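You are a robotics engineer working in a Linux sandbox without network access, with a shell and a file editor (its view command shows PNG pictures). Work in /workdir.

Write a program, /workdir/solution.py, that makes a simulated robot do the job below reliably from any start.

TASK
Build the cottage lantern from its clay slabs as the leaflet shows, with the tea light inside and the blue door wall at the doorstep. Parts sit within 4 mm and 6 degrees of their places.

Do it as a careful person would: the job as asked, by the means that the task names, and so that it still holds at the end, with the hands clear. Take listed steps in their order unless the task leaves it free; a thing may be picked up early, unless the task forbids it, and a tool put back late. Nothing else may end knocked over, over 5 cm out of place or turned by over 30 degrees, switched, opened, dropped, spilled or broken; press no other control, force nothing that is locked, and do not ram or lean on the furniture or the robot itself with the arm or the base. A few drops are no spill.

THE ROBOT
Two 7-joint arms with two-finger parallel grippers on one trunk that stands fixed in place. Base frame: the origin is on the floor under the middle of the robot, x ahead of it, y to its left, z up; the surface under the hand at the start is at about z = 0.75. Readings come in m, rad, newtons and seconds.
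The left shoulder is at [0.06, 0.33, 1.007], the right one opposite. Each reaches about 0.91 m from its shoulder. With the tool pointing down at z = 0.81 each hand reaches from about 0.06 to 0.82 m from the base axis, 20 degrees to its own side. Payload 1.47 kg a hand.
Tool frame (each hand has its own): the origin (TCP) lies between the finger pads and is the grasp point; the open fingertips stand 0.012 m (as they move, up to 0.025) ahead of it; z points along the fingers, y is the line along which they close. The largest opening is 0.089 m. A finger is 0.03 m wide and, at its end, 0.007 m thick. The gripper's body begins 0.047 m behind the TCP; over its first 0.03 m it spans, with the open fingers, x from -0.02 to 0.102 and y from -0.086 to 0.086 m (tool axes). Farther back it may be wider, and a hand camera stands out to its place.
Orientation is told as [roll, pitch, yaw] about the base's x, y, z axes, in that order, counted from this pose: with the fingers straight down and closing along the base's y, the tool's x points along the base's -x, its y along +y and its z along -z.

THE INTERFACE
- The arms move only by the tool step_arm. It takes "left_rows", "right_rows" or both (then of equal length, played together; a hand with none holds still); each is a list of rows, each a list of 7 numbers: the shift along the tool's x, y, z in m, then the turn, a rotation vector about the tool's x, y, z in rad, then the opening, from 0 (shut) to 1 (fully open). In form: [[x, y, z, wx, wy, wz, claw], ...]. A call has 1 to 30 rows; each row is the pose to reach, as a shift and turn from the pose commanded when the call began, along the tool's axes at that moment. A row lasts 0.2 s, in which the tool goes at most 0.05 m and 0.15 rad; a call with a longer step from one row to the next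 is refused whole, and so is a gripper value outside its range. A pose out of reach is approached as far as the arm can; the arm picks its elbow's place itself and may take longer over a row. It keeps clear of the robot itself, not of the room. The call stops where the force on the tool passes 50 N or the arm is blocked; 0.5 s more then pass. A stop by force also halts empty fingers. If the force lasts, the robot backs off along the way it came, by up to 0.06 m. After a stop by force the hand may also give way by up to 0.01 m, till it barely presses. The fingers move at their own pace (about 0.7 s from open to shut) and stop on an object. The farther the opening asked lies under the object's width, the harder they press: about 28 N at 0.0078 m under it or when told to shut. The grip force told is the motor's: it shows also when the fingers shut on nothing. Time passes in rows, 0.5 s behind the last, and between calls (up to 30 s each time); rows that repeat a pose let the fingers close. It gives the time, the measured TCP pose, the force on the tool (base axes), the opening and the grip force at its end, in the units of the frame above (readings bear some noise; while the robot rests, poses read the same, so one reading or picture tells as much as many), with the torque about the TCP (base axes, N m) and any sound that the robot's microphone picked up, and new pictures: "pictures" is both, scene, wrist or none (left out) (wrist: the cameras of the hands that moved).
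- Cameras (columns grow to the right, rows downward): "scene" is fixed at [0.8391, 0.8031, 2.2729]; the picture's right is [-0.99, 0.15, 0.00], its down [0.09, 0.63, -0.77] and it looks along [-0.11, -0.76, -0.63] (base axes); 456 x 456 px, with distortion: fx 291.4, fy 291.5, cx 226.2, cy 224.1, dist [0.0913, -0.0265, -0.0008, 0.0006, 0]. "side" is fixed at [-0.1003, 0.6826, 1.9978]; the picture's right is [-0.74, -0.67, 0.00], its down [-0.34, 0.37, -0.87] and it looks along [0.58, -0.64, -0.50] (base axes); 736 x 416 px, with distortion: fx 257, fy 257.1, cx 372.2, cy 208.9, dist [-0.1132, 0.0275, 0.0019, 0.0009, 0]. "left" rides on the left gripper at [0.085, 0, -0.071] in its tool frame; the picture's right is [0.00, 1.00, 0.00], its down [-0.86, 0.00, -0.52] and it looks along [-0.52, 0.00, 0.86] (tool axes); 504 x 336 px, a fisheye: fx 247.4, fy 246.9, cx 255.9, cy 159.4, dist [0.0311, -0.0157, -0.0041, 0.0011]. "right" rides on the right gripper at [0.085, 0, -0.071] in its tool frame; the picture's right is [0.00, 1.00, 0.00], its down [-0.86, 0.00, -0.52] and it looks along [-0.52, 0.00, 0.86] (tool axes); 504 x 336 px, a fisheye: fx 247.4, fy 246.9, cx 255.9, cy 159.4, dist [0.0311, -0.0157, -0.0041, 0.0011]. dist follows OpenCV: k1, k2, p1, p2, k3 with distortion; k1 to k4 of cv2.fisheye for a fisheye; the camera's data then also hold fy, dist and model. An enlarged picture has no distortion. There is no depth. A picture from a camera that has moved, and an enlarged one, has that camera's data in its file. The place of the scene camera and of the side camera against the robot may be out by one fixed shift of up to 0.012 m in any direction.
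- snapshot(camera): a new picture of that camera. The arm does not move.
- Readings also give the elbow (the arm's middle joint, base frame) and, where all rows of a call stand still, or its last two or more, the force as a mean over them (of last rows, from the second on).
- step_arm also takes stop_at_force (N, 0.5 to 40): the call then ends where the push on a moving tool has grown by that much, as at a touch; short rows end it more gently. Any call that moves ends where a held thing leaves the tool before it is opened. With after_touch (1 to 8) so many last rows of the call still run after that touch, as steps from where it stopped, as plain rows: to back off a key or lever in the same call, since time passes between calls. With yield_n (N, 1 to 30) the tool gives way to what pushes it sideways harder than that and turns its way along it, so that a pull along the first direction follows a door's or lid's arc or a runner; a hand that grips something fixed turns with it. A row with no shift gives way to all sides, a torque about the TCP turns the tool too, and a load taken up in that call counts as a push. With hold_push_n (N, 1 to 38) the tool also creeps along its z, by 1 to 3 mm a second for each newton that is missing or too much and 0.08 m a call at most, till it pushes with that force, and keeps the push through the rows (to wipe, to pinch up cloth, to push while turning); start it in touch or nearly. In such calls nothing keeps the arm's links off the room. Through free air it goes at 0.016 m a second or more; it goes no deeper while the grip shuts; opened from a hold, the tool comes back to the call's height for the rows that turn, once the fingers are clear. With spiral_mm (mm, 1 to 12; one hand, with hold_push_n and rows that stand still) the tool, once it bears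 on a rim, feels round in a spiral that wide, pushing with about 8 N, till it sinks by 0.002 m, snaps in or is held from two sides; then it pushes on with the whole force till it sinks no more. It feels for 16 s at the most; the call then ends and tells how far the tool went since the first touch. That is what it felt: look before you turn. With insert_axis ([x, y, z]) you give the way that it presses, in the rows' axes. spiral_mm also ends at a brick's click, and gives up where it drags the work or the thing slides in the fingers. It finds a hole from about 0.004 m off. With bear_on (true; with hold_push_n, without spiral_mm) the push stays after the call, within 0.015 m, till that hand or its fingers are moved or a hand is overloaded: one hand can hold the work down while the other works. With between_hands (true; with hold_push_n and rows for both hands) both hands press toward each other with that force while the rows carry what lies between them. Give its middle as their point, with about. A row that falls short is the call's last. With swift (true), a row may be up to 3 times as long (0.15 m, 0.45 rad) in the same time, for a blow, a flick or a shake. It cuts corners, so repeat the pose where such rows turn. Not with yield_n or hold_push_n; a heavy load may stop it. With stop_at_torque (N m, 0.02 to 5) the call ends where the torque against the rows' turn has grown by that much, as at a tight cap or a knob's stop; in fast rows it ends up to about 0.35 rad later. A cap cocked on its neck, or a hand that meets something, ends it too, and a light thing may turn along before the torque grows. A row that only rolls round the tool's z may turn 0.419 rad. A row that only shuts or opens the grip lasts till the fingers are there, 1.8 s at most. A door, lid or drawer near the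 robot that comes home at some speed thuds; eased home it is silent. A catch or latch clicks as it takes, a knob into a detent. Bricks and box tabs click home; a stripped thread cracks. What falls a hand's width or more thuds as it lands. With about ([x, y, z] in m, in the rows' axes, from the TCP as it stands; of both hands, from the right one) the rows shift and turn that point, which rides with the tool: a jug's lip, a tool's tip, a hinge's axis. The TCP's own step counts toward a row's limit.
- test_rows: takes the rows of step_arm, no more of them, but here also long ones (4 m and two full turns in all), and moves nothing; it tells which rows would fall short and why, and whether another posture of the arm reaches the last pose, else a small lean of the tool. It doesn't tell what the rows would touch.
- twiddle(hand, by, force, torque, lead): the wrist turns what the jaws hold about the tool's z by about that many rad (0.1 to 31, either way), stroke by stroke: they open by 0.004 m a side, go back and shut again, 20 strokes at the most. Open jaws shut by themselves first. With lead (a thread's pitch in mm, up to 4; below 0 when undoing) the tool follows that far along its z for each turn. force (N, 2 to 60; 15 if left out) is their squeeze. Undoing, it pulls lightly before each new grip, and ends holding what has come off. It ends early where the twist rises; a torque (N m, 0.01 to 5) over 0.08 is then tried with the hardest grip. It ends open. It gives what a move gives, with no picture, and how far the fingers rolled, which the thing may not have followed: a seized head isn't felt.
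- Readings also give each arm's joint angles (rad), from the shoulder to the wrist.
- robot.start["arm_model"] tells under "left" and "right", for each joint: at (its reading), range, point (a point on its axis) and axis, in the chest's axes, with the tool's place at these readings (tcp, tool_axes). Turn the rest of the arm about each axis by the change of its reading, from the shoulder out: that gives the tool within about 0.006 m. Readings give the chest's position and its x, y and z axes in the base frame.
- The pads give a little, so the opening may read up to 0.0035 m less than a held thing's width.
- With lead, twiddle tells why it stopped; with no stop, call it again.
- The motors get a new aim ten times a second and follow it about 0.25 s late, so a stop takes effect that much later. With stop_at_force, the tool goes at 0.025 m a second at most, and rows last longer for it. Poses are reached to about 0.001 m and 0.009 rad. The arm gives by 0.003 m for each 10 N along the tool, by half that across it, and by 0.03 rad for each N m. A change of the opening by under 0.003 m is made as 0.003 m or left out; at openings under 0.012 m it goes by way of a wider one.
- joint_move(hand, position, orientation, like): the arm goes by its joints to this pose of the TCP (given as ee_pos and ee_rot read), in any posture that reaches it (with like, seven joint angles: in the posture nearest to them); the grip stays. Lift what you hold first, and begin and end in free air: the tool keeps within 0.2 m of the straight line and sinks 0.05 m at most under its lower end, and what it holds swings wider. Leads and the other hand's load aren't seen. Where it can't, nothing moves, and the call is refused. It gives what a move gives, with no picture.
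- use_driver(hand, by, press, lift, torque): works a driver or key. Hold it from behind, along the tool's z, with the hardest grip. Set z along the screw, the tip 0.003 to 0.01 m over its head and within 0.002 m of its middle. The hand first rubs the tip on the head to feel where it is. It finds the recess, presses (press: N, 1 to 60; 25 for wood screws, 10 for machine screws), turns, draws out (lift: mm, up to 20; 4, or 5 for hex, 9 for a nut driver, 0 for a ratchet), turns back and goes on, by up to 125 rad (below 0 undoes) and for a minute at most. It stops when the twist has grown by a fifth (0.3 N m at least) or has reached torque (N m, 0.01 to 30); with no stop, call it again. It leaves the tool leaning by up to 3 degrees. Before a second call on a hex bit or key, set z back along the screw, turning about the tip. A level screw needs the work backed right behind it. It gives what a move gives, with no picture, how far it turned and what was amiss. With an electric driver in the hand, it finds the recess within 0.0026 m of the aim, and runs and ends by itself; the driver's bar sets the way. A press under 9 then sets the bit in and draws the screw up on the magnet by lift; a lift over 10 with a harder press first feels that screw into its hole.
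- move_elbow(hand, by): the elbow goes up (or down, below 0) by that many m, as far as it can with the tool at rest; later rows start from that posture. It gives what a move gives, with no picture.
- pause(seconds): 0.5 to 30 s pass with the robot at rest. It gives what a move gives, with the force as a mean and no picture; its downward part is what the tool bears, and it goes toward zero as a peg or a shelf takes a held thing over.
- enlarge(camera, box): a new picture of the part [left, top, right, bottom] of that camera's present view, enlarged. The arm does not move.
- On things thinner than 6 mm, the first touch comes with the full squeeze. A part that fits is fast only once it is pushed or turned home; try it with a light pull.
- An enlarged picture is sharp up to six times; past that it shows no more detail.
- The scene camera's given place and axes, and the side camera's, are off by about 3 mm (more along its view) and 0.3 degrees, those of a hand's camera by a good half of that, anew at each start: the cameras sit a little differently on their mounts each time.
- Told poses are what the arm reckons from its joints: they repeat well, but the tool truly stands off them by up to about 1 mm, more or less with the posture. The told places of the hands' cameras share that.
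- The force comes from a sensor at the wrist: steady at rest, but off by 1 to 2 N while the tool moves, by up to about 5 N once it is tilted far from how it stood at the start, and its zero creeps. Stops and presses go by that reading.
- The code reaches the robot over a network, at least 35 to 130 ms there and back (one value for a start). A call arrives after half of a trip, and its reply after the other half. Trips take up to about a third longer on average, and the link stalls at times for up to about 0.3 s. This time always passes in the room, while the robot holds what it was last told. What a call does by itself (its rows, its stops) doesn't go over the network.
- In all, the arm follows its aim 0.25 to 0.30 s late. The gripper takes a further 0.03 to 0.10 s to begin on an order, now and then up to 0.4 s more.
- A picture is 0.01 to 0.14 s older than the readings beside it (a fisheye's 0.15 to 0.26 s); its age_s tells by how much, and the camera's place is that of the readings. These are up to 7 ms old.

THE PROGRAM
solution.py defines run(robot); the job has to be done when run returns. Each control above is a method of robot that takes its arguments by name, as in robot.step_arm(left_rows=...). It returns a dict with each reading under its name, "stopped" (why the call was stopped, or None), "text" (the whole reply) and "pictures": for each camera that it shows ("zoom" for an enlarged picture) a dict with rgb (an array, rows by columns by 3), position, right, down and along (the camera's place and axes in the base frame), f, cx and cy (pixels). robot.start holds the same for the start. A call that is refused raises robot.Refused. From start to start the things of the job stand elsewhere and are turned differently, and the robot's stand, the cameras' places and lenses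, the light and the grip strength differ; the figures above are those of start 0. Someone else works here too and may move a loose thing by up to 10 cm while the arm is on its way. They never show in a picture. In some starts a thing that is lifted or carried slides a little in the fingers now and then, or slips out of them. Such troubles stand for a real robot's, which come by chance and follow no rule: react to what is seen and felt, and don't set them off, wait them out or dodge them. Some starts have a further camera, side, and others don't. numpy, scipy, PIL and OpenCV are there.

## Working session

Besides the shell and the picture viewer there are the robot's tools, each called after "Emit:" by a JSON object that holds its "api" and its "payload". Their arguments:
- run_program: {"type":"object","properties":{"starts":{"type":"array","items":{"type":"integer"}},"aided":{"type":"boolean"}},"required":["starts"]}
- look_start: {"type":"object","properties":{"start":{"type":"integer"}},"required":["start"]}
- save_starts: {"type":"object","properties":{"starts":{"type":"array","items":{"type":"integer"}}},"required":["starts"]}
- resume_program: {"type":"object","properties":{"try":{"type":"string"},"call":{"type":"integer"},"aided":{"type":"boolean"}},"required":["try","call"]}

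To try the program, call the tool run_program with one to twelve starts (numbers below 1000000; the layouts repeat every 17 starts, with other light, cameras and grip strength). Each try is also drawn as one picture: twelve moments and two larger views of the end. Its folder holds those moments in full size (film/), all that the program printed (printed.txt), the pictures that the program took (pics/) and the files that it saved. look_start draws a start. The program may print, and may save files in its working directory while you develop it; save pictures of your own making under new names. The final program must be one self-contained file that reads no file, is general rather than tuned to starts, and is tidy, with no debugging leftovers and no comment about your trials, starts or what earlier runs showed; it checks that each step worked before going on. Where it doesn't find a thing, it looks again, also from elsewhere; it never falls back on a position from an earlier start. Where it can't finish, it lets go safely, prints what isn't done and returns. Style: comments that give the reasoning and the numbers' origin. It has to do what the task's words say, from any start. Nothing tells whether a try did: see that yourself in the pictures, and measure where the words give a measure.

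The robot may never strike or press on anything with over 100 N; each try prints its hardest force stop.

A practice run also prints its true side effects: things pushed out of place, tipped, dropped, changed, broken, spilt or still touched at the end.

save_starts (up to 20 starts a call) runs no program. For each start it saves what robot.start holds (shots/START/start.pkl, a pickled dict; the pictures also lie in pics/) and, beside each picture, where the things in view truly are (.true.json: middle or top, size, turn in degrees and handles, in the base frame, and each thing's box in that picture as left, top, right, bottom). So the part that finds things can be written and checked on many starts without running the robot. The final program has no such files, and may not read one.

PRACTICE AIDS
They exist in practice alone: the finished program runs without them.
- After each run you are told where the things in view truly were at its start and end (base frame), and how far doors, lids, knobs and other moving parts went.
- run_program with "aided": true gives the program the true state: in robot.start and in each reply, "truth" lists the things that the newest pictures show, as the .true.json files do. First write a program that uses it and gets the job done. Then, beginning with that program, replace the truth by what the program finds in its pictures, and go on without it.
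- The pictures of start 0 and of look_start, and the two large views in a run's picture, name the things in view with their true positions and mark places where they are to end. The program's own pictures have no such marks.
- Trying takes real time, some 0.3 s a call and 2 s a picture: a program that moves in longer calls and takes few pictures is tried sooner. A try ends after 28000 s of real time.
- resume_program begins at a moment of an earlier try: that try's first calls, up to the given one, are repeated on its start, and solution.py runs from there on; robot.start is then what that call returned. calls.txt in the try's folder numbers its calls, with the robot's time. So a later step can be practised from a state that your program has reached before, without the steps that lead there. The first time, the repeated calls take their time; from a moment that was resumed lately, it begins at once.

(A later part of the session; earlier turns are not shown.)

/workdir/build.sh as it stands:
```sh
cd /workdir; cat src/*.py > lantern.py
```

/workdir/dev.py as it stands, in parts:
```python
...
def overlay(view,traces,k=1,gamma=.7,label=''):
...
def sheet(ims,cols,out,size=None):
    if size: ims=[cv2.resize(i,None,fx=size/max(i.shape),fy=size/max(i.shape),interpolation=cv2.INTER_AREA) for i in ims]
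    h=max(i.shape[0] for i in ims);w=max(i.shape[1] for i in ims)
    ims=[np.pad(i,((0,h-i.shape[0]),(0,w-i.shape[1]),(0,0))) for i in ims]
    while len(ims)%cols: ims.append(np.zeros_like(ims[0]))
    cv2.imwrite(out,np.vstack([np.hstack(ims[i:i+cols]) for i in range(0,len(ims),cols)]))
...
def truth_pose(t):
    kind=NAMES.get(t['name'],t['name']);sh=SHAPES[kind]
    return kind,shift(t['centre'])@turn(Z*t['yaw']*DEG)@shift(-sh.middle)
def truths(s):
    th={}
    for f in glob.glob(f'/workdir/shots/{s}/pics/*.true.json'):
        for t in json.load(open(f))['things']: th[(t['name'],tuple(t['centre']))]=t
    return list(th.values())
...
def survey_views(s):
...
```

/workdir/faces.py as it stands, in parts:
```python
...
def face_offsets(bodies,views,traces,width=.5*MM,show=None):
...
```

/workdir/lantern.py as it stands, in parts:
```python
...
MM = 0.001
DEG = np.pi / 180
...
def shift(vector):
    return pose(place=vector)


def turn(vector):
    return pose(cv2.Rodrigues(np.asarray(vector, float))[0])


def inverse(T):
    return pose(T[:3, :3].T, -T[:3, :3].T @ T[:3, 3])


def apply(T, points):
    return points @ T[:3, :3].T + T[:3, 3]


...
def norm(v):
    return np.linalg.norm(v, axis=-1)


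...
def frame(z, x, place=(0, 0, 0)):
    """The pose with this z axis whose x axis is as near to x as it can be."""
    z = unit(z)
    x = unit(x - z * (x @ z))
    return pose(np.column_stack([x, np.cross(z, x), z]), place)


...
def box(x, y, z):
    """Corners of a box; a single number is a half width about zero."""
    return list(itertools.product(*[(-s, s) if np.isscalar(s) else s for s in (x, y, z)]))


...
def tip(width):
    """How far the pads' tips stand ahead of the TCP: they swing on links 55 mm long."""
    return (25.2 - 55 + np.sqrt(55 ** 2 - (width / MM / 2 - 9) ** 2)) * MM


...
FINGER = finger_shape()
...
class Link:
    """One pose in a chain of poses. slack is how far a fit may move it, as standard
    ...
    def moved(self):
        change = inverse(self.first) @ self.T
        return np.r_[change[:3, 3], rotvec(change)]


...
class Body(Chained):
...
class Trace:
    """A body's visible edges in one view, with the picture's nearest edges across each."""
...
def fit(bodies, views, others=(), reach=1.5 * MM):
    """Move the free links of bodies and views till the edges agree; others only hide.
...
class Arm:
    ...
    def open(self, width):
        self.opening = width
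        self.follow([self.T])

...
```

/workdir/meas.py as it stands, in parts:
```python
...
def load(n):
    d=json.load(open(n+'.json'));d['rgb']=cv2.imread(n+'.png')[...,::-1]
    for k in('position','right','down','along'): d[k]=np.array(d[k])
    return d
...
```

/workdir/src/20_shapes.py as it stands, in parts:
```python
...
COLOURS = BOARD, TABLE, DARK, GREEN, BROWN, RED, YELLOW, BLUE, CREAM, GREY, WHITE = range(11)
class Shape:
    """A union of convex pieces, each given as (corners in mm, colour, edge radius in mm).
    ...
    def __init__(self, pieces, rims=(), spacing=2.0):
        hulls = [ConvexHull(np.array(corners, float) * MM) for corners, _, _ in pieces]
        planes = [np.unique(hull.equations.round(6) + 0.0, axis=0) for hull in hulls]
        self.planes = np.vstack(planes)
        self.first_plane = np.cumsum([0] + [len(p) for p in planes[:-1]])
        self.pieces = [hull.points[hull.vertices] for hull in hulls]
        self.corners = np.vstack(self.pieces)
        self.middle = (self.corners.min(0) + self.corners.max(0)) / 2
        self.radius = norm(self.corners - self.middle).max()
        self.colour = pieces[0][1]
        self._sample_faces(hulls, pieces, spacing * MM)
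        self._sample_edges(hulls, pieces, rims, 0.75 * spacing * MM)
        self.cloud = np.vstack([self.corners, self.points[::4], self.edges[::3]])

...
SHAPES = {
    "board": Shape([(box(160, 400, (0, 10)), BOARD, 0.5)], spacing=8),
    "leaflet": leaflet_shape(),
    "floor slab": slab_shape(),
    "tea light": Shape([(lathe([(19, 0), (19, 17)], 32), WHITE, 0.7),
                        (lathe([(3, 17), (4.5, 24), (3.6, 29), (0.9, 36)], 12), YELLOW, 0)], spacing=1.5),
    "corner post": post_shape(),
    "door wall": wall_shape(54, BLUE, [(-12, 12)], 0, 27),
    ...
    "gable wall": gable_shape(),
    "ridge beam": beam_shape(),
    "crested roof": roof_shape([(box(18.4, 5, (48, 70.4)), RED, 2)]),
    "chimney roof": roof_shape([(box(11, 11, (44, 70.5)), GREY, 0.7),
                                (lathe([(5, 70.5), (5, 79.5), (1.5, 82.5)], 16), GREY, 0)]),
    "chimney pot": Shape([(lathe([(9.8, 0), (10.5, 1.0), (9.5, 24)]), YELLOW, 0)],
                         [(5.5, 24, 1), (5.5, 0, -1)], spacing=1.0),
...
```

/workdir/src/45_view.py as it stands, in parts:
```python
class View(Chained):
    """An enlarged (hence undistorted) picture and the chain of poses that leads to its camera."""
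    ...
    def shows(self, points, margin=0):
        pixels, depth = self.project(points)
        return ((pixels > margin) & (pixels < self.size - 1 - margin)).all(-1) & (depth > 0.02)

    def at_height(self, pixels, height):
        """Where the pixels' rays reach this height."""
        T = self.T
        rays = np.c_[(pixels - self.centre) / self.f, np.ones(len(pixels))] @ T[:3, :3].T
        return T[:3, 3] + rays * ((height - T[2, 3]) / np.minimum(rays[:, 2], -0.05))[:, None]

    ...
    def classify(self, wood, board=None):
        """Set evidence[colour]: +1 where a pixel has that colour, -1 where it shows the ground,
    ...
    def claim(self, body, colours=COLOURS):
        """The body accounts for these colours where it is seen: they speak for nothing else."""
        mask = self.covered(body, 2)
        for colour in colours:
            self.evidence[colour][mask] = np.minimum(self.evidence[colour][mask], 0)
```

View /workdir/v/a.png

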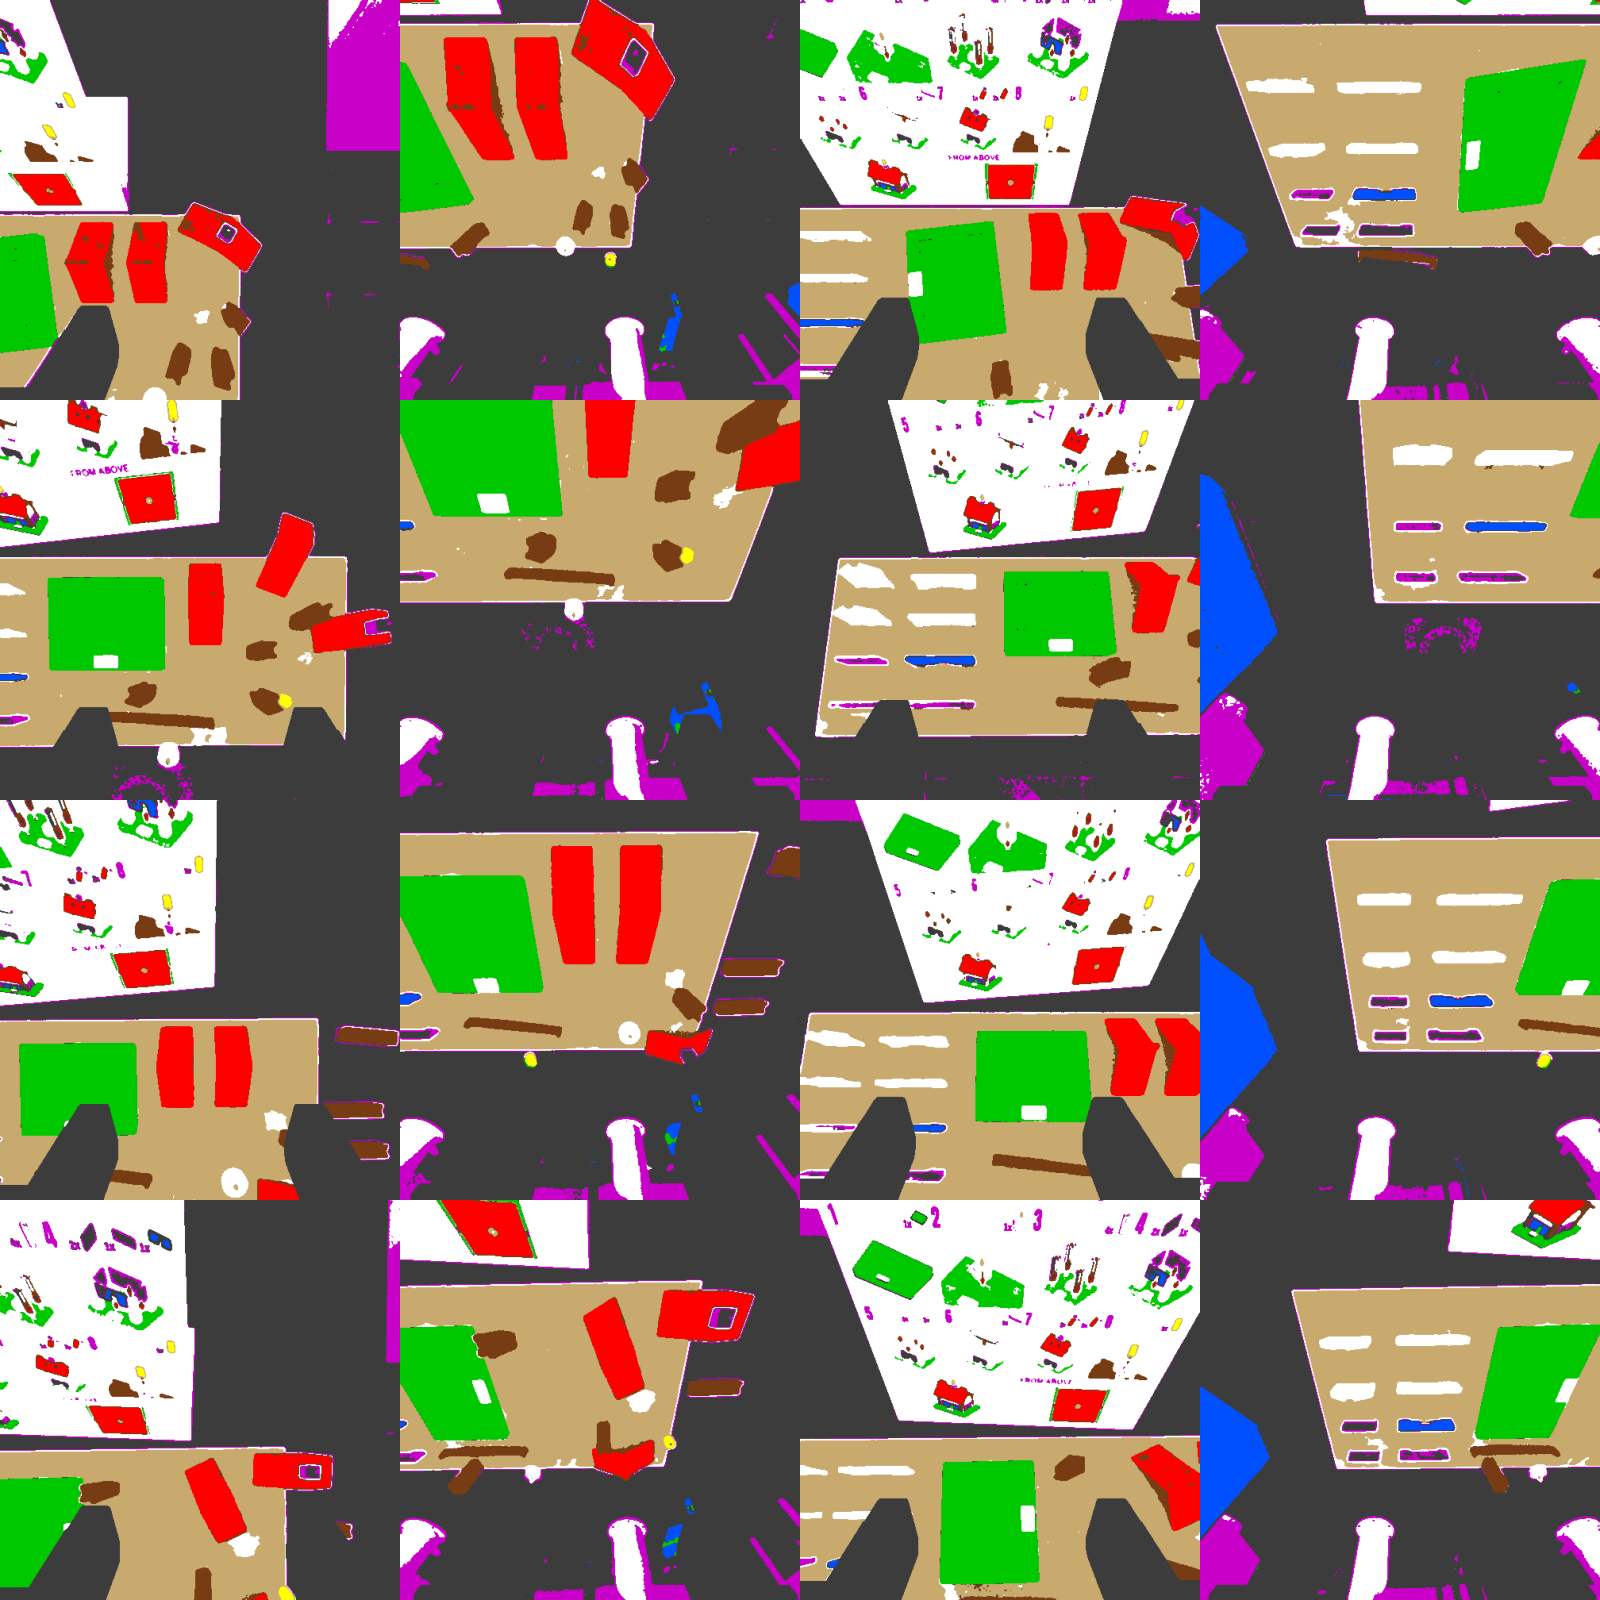

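```bash
cd /workdir && cat > src/50_search.py <<'E'


# ------------------------------------------------------------------ finding things by colour

BENCH = np.array([[0.2, -0.7], [1.05, 0.6]])   # nothing outside this is within the hands' reach
CHANCE = np.random.default_rng(0)

# The directions, in a part's own axes, that may point down when it rests.
RESTS = {"tea light": [-Z, X, [0.75, 0, 0.66]], "corner post": [-Z, X], "ridge beam": [-Z, Y, Z],
         "crested roof": [-Z, X, [0, 0.72, 0.69]], "chimney roof": [-Z, X, [0, 0.72, 0.69]],
         "chimney pot": [-Z, X], **{kind: [-Z, Y] for kind in SHAPES if "wall" in kind}}


def about_middle(shape, spin):
    return shift(shape.middle) @ turn(spin) @ shift(-shape.middle)


def turns(spins):
    T = np.tile(np.eye(4), (len(spins), 1, 1))
    T[:, :3, :3] = Rotation.from_rotvec(spins).as_matrix()
    return T


def colour_score(shape, poses, views, count=300):
    """For each pose: the evidence summed over the surface that faces the views, and that
    surface's area (both in m^2). count samples stand for the whole surface."""
    points, normals = np.float32(shape.points[:count]), np.float32(shape.normals[:count])
    score, area = np.zeros((2, len(poses)))
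    middles = poses[:, :3, :3] @ shape.middle + poses[:, :3, 3]
    for view in views:
        near = np.flatnonzero(view.shows(middles, -2.5 * shape.radius * view.f))
        local = np.float32(inverse(view.T) @ poses[near])
        x, y, z = (local[:, :3, :3] @ points.T + local[:, :3, 3:]).transpose(1, 0, 2)
        eyes = -np.einsum("nji,nj->ni", local[:, :3, :3], local[:, :3, 3])
        facing = np.maximum(eyes @ normals.T - (points * normals).sum(1), 0) / norm(eyes)[:, None]
        zoom = view.f / np.maximum(z, 0.01)
        column, row = [(a * zoom + np.float32(c + 0.5)).astype(np.int32) for a, c in zip((x, y), view.centre)]
        facing *= (column > 0) & (column < view.size[0]) & (row > 0) & (row < view.size[1])
        index = (shape.colours[:count] * view.size[1] + row) * view.size[0] + column
        found = view.evidence.take(index, mode="clip")
        score[near] += (found * facing).sum(1)
        area[near] += ((found != 0) * facing).sum(1)
    return np.array([score, area]) * shape.patch * len(shape.points) / len(points)


def distinct(shape, poses, scores, count):
    """The best poses, leaving out those that lie nearly on a better one."""
    order = np.argsort(-scores)[:600]
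    middles = poses[order, :3, :3] @ shape.middle + poses[order, :3, 3]
    heights, chosen, left = poses[order, 2, :3], [], np.ones(len(order), bool)
    while left.any() and len(chosen) < count:
        k = left.argmax()
        chosen.append(order[k])
        left &= (norm(middles - middles[k]) > 0.6 * shape.radius) | (np.abs(heights @ heights[k]) < 0.7)
    return poses[chosen]


def search(kind, views, ground):
    """A few poses at which a thing of this kind, resting on the ground, fits the colours best."""
    shape = SHAPES[kind]
    centred = shift(-shape.middle)

    def rested(axes, middles):
        poses = axes @ centred
        poses[:, :3, 3] += middles
        corners = shape.hull @ poses[:, :3, :3].transpose(0, 2, 1) + poses[:, None, :3, 3]
        poses[:, 2, 3] += (ground(corners) - corners[..., 2]).max(1)
        return poses

    # Seeds: each rest pose, turned at random, on the rays of pixels that have the colour.
    seeds = []
    for down, view in itertools.product(RESTS.get(kind, [-Z]), views):
        pixels = np.argwhere(view.evidence[shape.colour] > 0.4)[:, ::-1]
        rest = inverse(frame(-np.array(down, float), Y + 0.01 * X))
        height = ground(np.zeros(3)) + 5 * MM - apply(rest @ centred, shape.hull)[:, 2].min()
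        middles = view.at_height(pixels, height)
        middles = middles[((middles[:, :2] > BENCH[0]) & (middles[:, :2] < BENCH[1])).all(1)]
        if len(middles) > 10:
            middles = CHANCE.choice(middles, min(900, 3 * len(middles)))
            seeds.append(rested(turns(np.outer(CHANCE.uniform(-np.pi, np.pi, len(middles)), Z)) @ rest, middles))
    if not seeds:
        return []
    poses = np.vstack(seeds)
    poses = distinct(shape, poses, colour_score(shape, poses, views, 80)[0], 16)
    # Each seed climbs by ever smaller random steps. A third of the steps tilt it as well, as
    # parts may lie across an edge; some turn it half round, which an outline barely shows.
    for stage, size in enumerate(np.geomspace(1, 0.04, 12)):
        parents = np.repeat(poses, 40, axis=0)
        step = size * CHANCE.normal(size=(len(parents), 6)) * (CHANCE.random((len(parents), 6)) < 0.6)
        step[::40] = 0
        spins = step[:, 3:] * [0, 0, 0.4]
        if kind in RESTS:
            spins[1::3, :2] = step[1::3, 3:5] * 0.3
        spins[2::8, 2] += np.pi
        middles = parents[:, :3, :3] @ shape.middle + parents[:, :3, 3] + 0.3 * shape.radius * step[:, :3]
        parents[:, :3, 3] = 0
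        children = rested(turns(spins) @ parents, middles)
        scores = colour_score(shape, children, views, 150 + 30 * stage)[0].reshape(len(poses), -1)
        best = scores.argmax(1) + 40 * np.arange(len(poses))
        poses = distinct(shape, children[best], scores.max(1), max(3, 16 - 2 * stage))
    return poses
E
python - <<'E'
s=open('/workdir/src/20_shapes.py').read()
s=s.replace("""        self.middle = (self""","""        self.hull = self.corners[ConvexHull(self.corners).vertices]
        self.middle = (self""")
open('/workdir/src/20_shapes.py','w').write(s)
E
sh build.sh; cat > t10.py <<'E'
from dev import *
import time,sys
np.set_printoptions(precision=2,suppress=True,linewidth=150)
KINDS=["leaflet","floor slab","chimney roof","crested roof","crested roof","ridge beam"]+["corner post"]*4+["door wall"]+["gable wall"]*2+["window wall"]*2+["long grey wall"]+["short grey wall"]*2+["tea light","chimney pot"]
for s in map(int,sys.argv[1:]):
    vs=survey_views(s);t0=time.time()
    for v in vs: v.classify(v.wood)
    P=search('board',vs,lambda p:0.75+0*p[...,0])
    board=Body(SHAPES['board'],Link(P[0],[10,10,1,.1,.1,2]));fit([board],vs,reach=8*MM)
    print(s,'board',board.T[:3,3],board.support,round(time.time()-t0,1))
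    for v in vs: v.classify(v.wood,board)
    def ground(p):
        l=np.abs(apply(inverse(board.T),p));return .75+.01*((l[...,0]<.16)&(l[...,1]<.4))
    known=[];tr=[truth_pose(t)+(t,) for t in truths(s)]
    for kind in KINDS:
        t0=time.time();sh=SHAPES[kind]
        P=search(kind,vs,ground);res=[]
        for T in P:
            b=Body(sh,Link(T,[5,5,5,5,5,5]));fit([b],vs,known,reach=3*MM)
            sc,ar=colour_score(sh,b.T[None],vs,1000)[:,0];res.append((max(sc,0)*(b.support+.1),sc,ar,b))
        res.sort(key=lambda r:-r[0]);b=res[0][3];known.append(b)
        for v in vs: v.claim(b,COLOURS if kind=='leaflet' else set(sh.colours))
        c=apply(b.T,sh.middle);d=[norm(c-t['centre']) for k,T,t in tr if k==kind]
        print(f"  {kind:16s}",(c*1000).round(),f"err {min(d)*1000 if d else -1:5.1f} tilt {np.arccos(b.T[2,2])/DEG:4.0f}",' | '.join(f"{r[1]*1e4:.0f} {r[1]/(r[2]+1e-9):.2f} {r[3].support:.2f}" for r in res),round(time.time()-t0,1))
E
python t10.py 1 16
```

```text
1 board [0.54 0.08 0.75] 0.7779228128204813 1.2
  leaflet          [815.  78. 894.] err  -1.0 tilt    1 890 0.65 0.25 0.2
  floor slab       [568.  73. 772.] err   1.5 tilt    0 1245 0.96 0.91 0.2
  chimney roof     [ 663. -289.  797.] err  -1.0 tilt    5 226 0.72 0.74 | 230 0.84 0.62 | 232 0.84 0.51 0.8
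  crested roof     [ 621. -169.  794.] err  88.8 tilt    1 250 0.92 0.68 | 256 0.92 0.56 | 210 0.76 0.23 0.6
  crested roof     [622. -76. 791.] err   5.8 tilt    1 256 0.92 0.56 | 202 0.77 0.23 | 122 0.64 0.14 0.6
  ridge beam       [355. 249. 771.] err  16.4 tilt   94 48 0.57 0.54 | 56 0.71 0.43 | 25 0.16 0.18 0.6
  corner post      [ 464. -281.  807.] err   4.1 tilt    0 81 0.87 0.63 | 75 0.77 0.43 | 83 0.54 0.26 0.6
  corner post      [ 540. -303.  805.] err   2.1 tilt    0 70 0.84 0.70 | 61 0.79 0.71 | 60 0.81 0.71 0.6
  corner post      [ 471. -220.  806.] err   1.3 tilt    0 61 0.79 0.71 | 60 0.81 0.70 0.5
  corner post      [428.  -3. 806.] err   1.5 tilt    0 60 0.81 0.71 0.3
  door wall        [500. 275. 778.] err   1.4 tilt    2 41 0.90 0.83 | 8 0.23 0.31 | 8 0.25 0.14 0.3
  gable wall       [709. 234. 790.] err 184.4 tilt    8 32 0.92 0.38 | 30 0.66 0.39 | 25 0.51 0.23 0.5
  gable wall       [573. 265. 795.] err 140.0 tilt   10 29 0.64 0.43 | 24 0.59 0.51 | 24 0.76 0.32 0.5
  window wall      [640. 276. 780.] err   1.1 tilt    2 36 0.77 0.77 | 29 0.58 0.55 | 33 0.79 0.42 0.6
  window wall      [727. 135. 758.] err 165.7 tilt  107 26 0.53 0.64 | 32 0.66 0.36 | 15 0.65 0.62 0.5
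  long grey wall   [430. 275. 778.] err   1.1 tilt    2 45 0.72 0.84 | 34 0.43 0.12 | 34 0.44 0.06 0.4
  short grey wall  [428. 406. 777.] err   2.7 tilt    3 11 0.67 0.82 | 23 0.46 0.07 | 23 0.47 0.06 0.4
  short grey wall  [ 826. -532.  770.] err 992.4 tilt   55 24 0.48 0.19 | 24 0.48 0.17 0.3
  tea light        [ 384. -173.  767.] err  12.2 tilt  132 39 0.71 0.54 | 30 0.67 0.37 | 20 0.39 0.27 0.8
  chimney pot      [ 349. -274.  762.] err  -1.0 tilt   97 8 0.50 0.68 | 6 0.41 0.45 0.2
16 board [ 0.48 -0.03  0.75] 0.6312115199635684 1.1
  leaflet          [797. -28. 884.] err  -1.0 tilt    1 855 0.56 0.13 0.2
  floor slab       [505.  21. 772.] err   1.2 tilt    0 1314 0.96 0.84 0.2
  chimney roof     [ 559. -274.  801.] err  -1.0 tilt    1 266 0.77 0.58 | 191 0.77 0.75 0.6
  crested roof     [ 609. -408.  790.] err 269.4 tilt    5 168 0.68 0.65 | 140 0.79 0.56 | 159 0.62 0.31 0.6
  crested roof     [ 363. -293.  797.] err   5.0 tilt    0 140 0.79 0.56 | 114 0.68 0.17 | 92 0.56 0.21 0.5
  ridge beam       [379.   4. 776.] err   2.9 tilt    5 89 0.81 0.64 | 72 0.61 0.42 | 11 0.10 0.21 0.6
  corner post      [ 508. -454.  762.] err   1.0 tilt   90 64 0.79 0.79 | 67 0.89 0.71 | 63 0.80 0.54 0.5
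  corner post      [339.  44. 807.] err   1.8 tilt    0 67 0.89 0.71 | 64 0.80 0.57 | 37 0.67 0.45 0.4
  corner post      [ 427. -248.  803.] err   7.0 tilt    1 46 0.58 0.36 | 23 0.31 0.31 0.4
  corner post      [ 581. -100.  804.] err   2.4 tilt    1 48 0.80 0.71 | 12 0.12 0.26 0.4
  door wall        [441. 199. 778.] err   0.7 tilt    1 42 0.75 0.80 | 32 0.49 0.43 | 8 0.19 0.32 0.4
  gable wall       [698. 151. 785.] err 216.4 tilt   31 93 0.86 0.31 | 67 0.77 0.25 | 84 0.70 0.14 0.6
  gable wall       [680.   7. 783.] err 339.4 tilt    7 70 0.87 0.26 | 64 0.61 0.14 0.5
  window wall      [512. 199. 779.] err   2.4 tilt    0 47 0.87 0.75 | 46 0.80 0.56 | 33 0.59 0.50 0.5
  window wall      [583. 201. 781.] err   3.4 tilt    3 46 0.80 0.57 | 32 0.59 0.51 | 35 0.74 0.13 0.6
  long grey wall   [ 439. -415.  760.] err 617.1 tilt   91 41 0.33 0.47 | 43 0.34 0.40 | 25 0.17 0.23 0.5
  short grey wall  [ 544. -413.  757.] err 749.6 tilt   99 44 0.50 0.56 | 24 0.65 0.69 | 17 0.42 0.33 0.5
  short grey wall  [439. 329. 777.] err   2.3 tilt    2 23 0.65 0.68 | 22 0.63 0.60 | 13 0.25 0.39 0.4
  tea light        [695. 146. 760.] err 448.1 tilt  157 40 0.79 0.28 | 42 0.77 0.22 0.6
  chimney pot      [ 401. -392.  771.] err  -1.0 tilt    1 9 0.52 0.68 | 8 0.39 0.45 0.3
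```

```bash
cd /workdir && cat >> dev.py <<'E'
def draw(vs,B,out='v/a.png',cols=4,size=None,hide=True):
    ims=[]
    for v in vs:
        tr=[Trace(b,v,[*B,*v.hiders] if hide else [b],1*MM) for b in B]
        ims.append(overlay(v,[t for t in tr if len(t.points)],gamma=.9))
    sheet(ims,cols,out,size)
E
cat >> t10.py <<'E'
    draw([vs[k] for k in (0,2,4,6,3,7)],known+[board],cols=3)
E
python t10.py 16 >/dev/null
```

```text
(no output)
```

View /workdir/v/a.png

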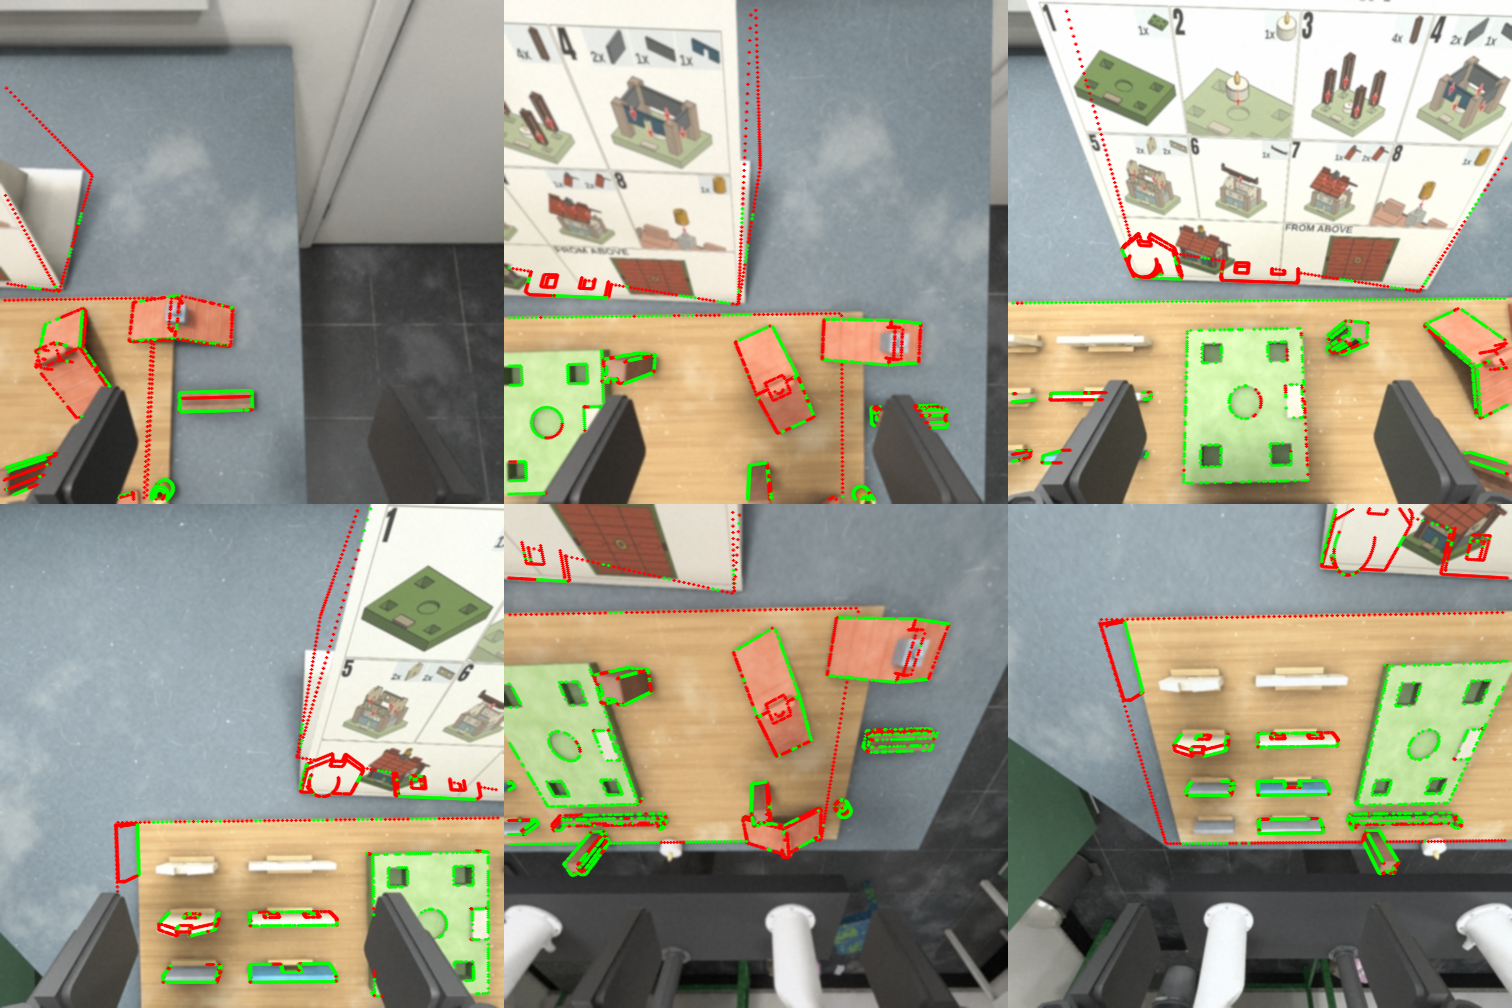

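```bash
cd /workdir && cat faces.py && cat > t11.py <<'E'
from dev import *
ims=[]
for s in (1,16):
    d=pickle.load(open(f'runs/010_start{s}/survey.pkl','rb'))
    k,sd,T,w,p=[x for x in d['pics'] if x[0]=='fingers'][2]
    m=Link(d['mounts'][sd],[1.5,1.5,1.5,.15,.15,.15]);v=View(p,[m]);B=[Body(FINGER,turn(Z*k*np.pi)@shift([0,w/2,tip(w)])) for k in(0,1)]
    tr=fit(B,[v],reach=3*MM);print(m.moved()*1000,[b.support for b in B])
    ims.append(overlay(v,[],2,.5)[200:]);ims.append(overlay(v,tr,2,.5)[200:])
sheet(ims[:2],2,'v/a.png')
E
python t11.py
```

```text
from dev import *
def face_offsets(bodies,views,traces,width=.5*MM,show=None):
    links=list(dict.fromkeys(l for it in (*bodies,*views) for l in it.chain if l.slack is not None))
    cols={l:slice(6*k,6*k+6) for k,l in enumerate(links)}
    keys={};R=[];G=[];E=[]
    for t in traces:
        rows,gaps=t.equations(width,cols);sh=t.body.shape
        # translation part of the body's last link = pull in body axes
        pull=rows[:,cols[t.body.chain[-1]]][:,:3]
        ent=[]
        for i,(k,p) in enumerate(zip(t.index,pull)):
            n1,n2,a=sh.left[k],sh.right[k],sh.edges[k]
            N=np.array([n1,n2]);c=p@np.linalg.pinv(N,rcond=1e-3)
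            if abs(n1@n2)>.95:
                n1=n2=unit(n1+n2);c=np.array([p@n1,0])
            for n,cc in zip((n1,n2),c):
                h=np.hypot(n[0],n[1])
                round_=t.body.kind in('tea light','chimney pot') or sh.is_rim[k] or (t.body.kind=='chimney roof' and a[2]>.0706)
                if round_ and h>.1: key=(t.body.kind,'R',round(float(np.hypot(a[0],a[1])*1e3*np.sign(n[:2]@a[:2]))),round(float(n[2]),1),round(float(a[2]*1e3/8))*8)
                else: key=(t.body.kind,'P',round(abs(float(n[0])),2),round(abs(float(n[1])),2),round(float(n[2]),2),round(float(n@a)*1e3,1))
                ent.append((i,keys.setdefault(key,len(keys)),cc))
        R.append(rows);G.append(gaps);E.append(ent)
    n=6*len(links);A=np.diag(np.r_[np.concatenate([l.slack for l in links])**-2.,np.full(len(keys),(1*MM)**-2)])
    b=np.r_[-np.concatenate([l.moved()/l.slack**2 for l in links]),np.zeros(len(keys))]
    for rows,g,ent in zip(R,G,E):
        F=np.zeros((len(rows),len(keys)))
        for i,k,c in ent: F[i,k]+=c
        M=np.c_[rows,F];A+=M.T@M;b+=M.T@g
    C=np.linalg.inv(A);x=C@b
    last=None
    for key,k in sorted(keys.items(),key=lambda kv:tuple(map(str,kv[0]))):
        sd=np.sqrt(C[n+k,n+k])*1e3
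        if sd<.3 and (show is None or key[0] in show):
            if key[0]!=last: print('\n'+key[0],end=': ');last=key[0]
            print(' '.join(map(str,key[1:])),'%+.2f'%(x[n+k]*1e3),end=' | ')
    print()
    return {l:(l.moved()+x[c])*1e3 for l,c in cols.items()}
[ 0.70404634  0.88744421 -0.79149768  0.79740012  2.63485727  2.36560504] [np.float64(0.35986941613985307), np.float64(0.38148440389879745)]
[ 0.99336706  2.248951   -0.10817729  1.67398362  0.10047795  1.73782921] [np.float64(0.41488328001808156), np.float64(0.4085078802432767)]
```

View /workdir/v/a.png

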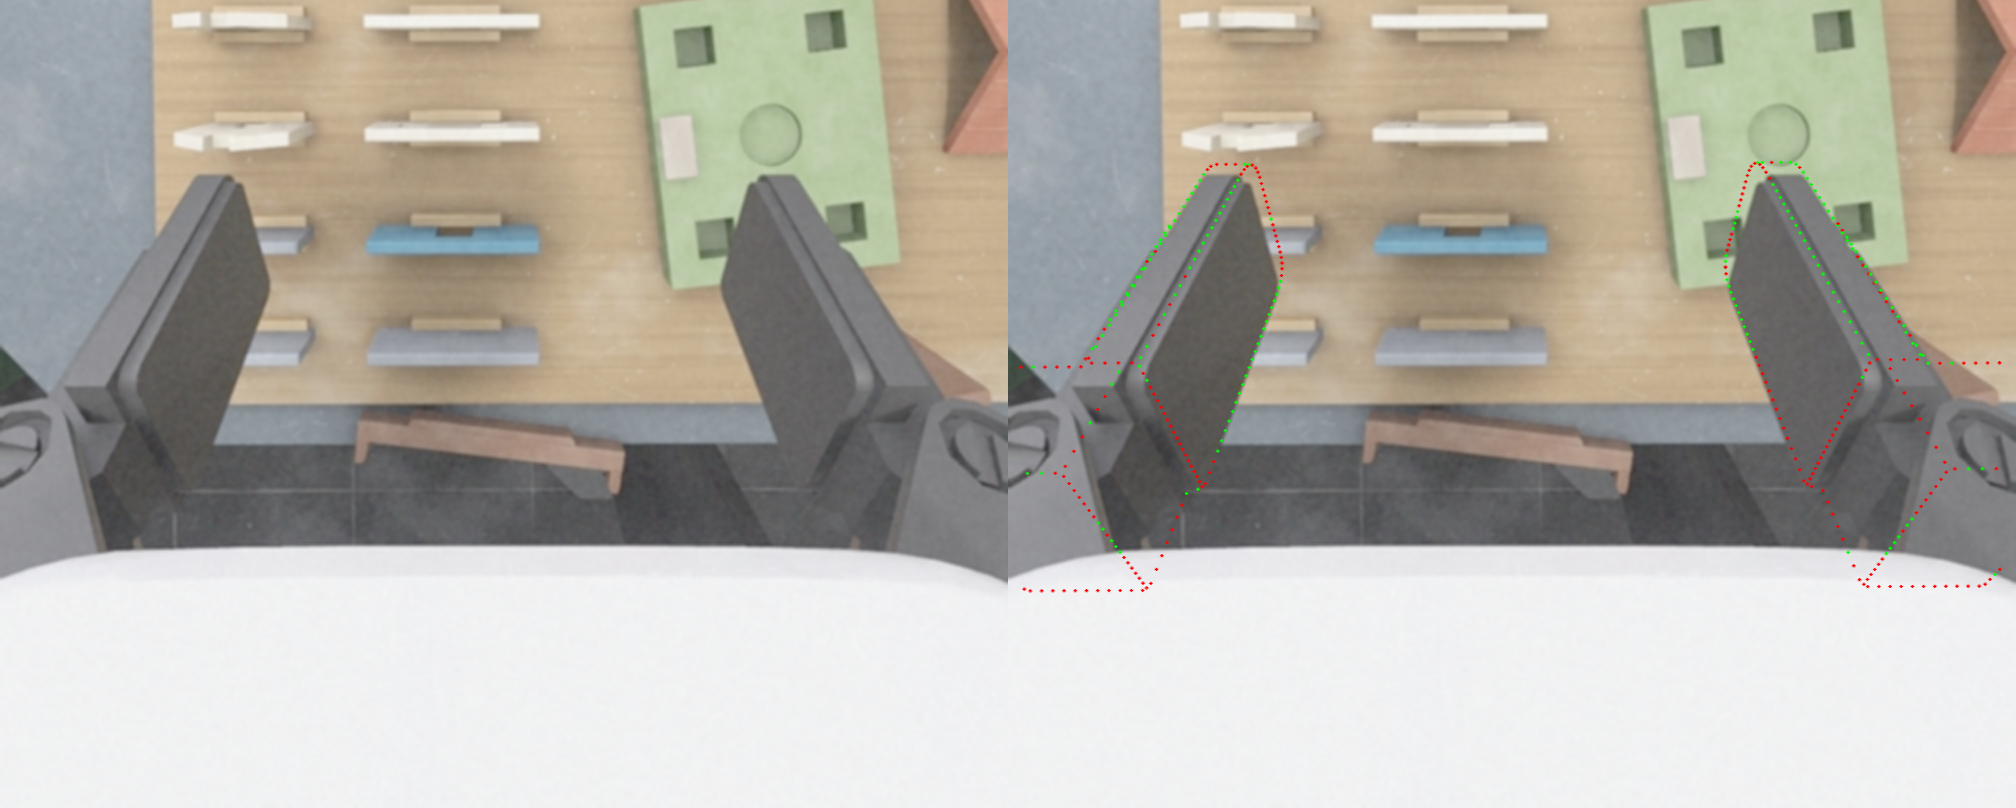

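```bash
cd /workdir && cat > t11.py <<'E'
from dev import *
from faces import face_offsets
np.set_printoptions(precision=2,suppress=True,linewidth=150)
def plate(half,y,z,r):
    arcs=[(half-r+r*np.cos(a),-r+r*np.sin(a)) for a in np.linspace(0,np.pi/2,4)]
    return [(s*x,yy,zz) for x,h in arcs for s in(1,-1) for yy in y for zz in (z[1]+h,z[0])]
F=Shape([(plate(15.2,(0,1.7),(-39,-.8),4.5),DARK,.5),(plate(16,(1.7,6.5),(-41,0),5),DARK,.3),(box(8.5,(6.5,12),(-41,-10)),DARK,.3),(box(15,(2,18),(-52,-41)),DARK,-1)],spacing=1)
VS=[];BS=[];M=[]
for s in (0,1,2,3,6,8,11,16):
    d=pickle.load(open(glob.glob(f'runs/0[01][08]_start{s}/survey.pkl')[-1],'rb'))
    for sd in('left','right'):
        best=None
        for dz in(-3,0,3):
            m=Link(d['mounts'][sd],[2,2,2,.15,.15,.15]);m.T=shift(Z*dz*MM)@m.T
            ps=[x for x in d['pics'] if x[1]==sd and x[0] in('fingers','survey')];w=ps[0][3]
            vs=[View(x[4],[m]) for x in ps];B=[Body(F,turn(Z*k*np.pi)@shift([0,w/2,tip(w)]),Link(np.eye(4),[.01]*6)) for k in(0,1)]
            tr=fit(B,vs,reach=2*MM);sup=np.mean([b.support for b in B])
            if best is None or sup>best[0]: best=(sup,m,vs,B,tr,dz)
        sup,m,vs,B,tr,dz=best;o=(m.T[:3,3]-m.first[:3,3])*1000;M.append(o);print(s,sd,w,dz,round(sup,2),o,m.moved()[3:]/DEG)
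        for b in B:b.kind='finger'
        VS+=vs;BS.append((B,tr))
print(np.mean(M,0),np.std(M,0))
face_offsets([b for B,_ in BS for b in B],VS,[t for _,tr in BS for t in tr])
v=VS[-9];tr=[t for _,tr in BS for t in tr]
sheet([overlay(VS[k],tr,2,.5)[200:800] for k in (16,len(VS)-8)],2,'v/a.png')
E
python t11.py
```

```text
0 left 0.0888 -3 0.53 [ 2.38 -1.67  0.3 ] [0.25 0.25 0.  ]
0 right 0.0888 0 0.5 [ 0.45 -0.62 -1.07] [ 0.26 -0.15 -0.07]
1 left 0.0888 3 0.58 [0.26 0.89 0.94] [0.24 0.05 0.  ]
1 right 0.0888 -3 0.35 [ 1.79 -0.05 -0.97] [-0.07  0.4   1.27]
2 left 0.0888 3 0.5 [-2.58  0.12  2.09] [ 0.78 -0.41 -0.07]
2 right 0.0888 -3 0.53 [-1.93  1.24  0.97] [ 0.4  -0.16  0.15]
3 left 0.0888 -3 0.51 [-2.52  1.27 -0.2 ] [ 0.6  -0.26 -0.09]
3 right 0.0888 0 0.56 [-1.6   0.98 -0.42] [0.33 0.01 0.21]
6 left 0.0888 0 0.53 [-1.4   0.83 -1.87] [ 0.39 -0.21  0.17]
6 right 0.0888 -3 0.57 [-0.84  0.05  0.26] [ 0.33 -0.07  0.15]
8 left 0.0888 0 0.5 [-1.84  0.92 -0.4 ] [ 0.28  0.17 -0.11]
8 right 0.0888 0 0.53 [-1.96  0.48 -1.56] [ 0.24 -0.15 -0.03]
11 left 0.0887 3 0.46 [ 1.13  0.87 -2.44] [ 1.06 -0.05 -0.15]
11 right 0.0887 3 0.47 [-0.88  1.55  0.36] [ 0.6  -0.37 -0.03]
16 left 0.0888 -3 0.55 [-1.22  1.34 -0.12] [ 0.31 -0.14 -0.01]
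16 right 0.0888 3 0.47 [-0.94  1.26  1.56] [ 0.5  -0.43  0.09]
[-0.73  0.59 -0.16] [1.46 0.82 1.2 ]

finger: P 0.0 1.0 0.0 -1.7 -0.14 | P 0.0 1.0 0.0 0.0 -0.08 | P 0.0 1.0 0.0 6.5 +0.56 | P 0.71 0.0 0.71 8.2 +0.13 | P 0.71 0.0 0.71 9.1 +0.18 | P 0.97 0.0 0.26 13.3 +0.61 | P 0.97 0.0 0.26 14.2 +0.00 | P 1.0 0.0 -0.0 15.2 +0.27 | P 1.0 0.0 -0.0 16.0 -0.06 | 
```

View /workdir/v/a.png

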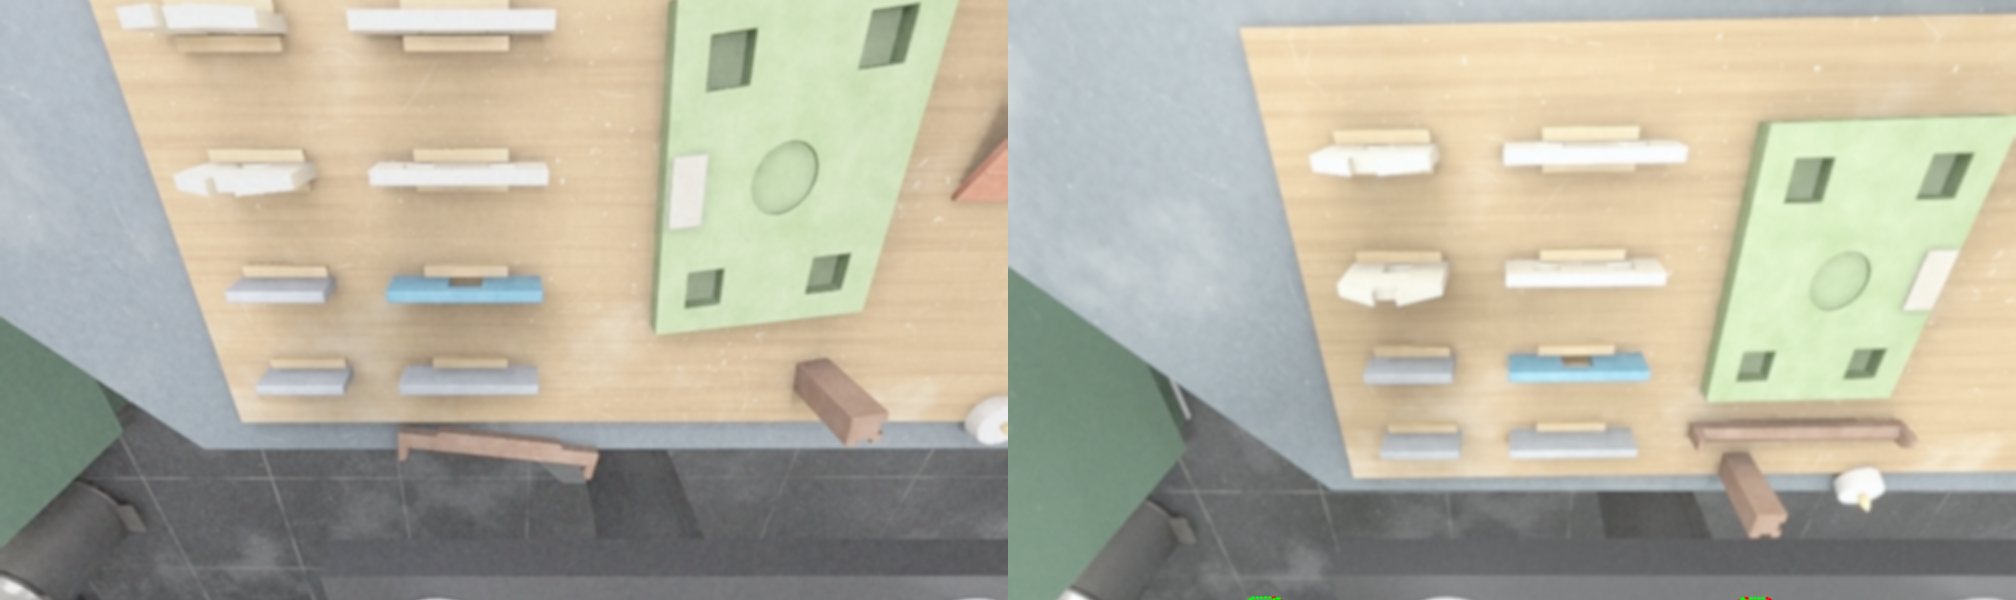

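```bash
cd /workdir && sed -i 's/for k in (16,len(VS)-8)\]/for k in (15,len(VS)-9)]/; s/\[200:800\]/[280:800]/' t11.py && python t11.py >/dev/null
```

```text
(no output)
```

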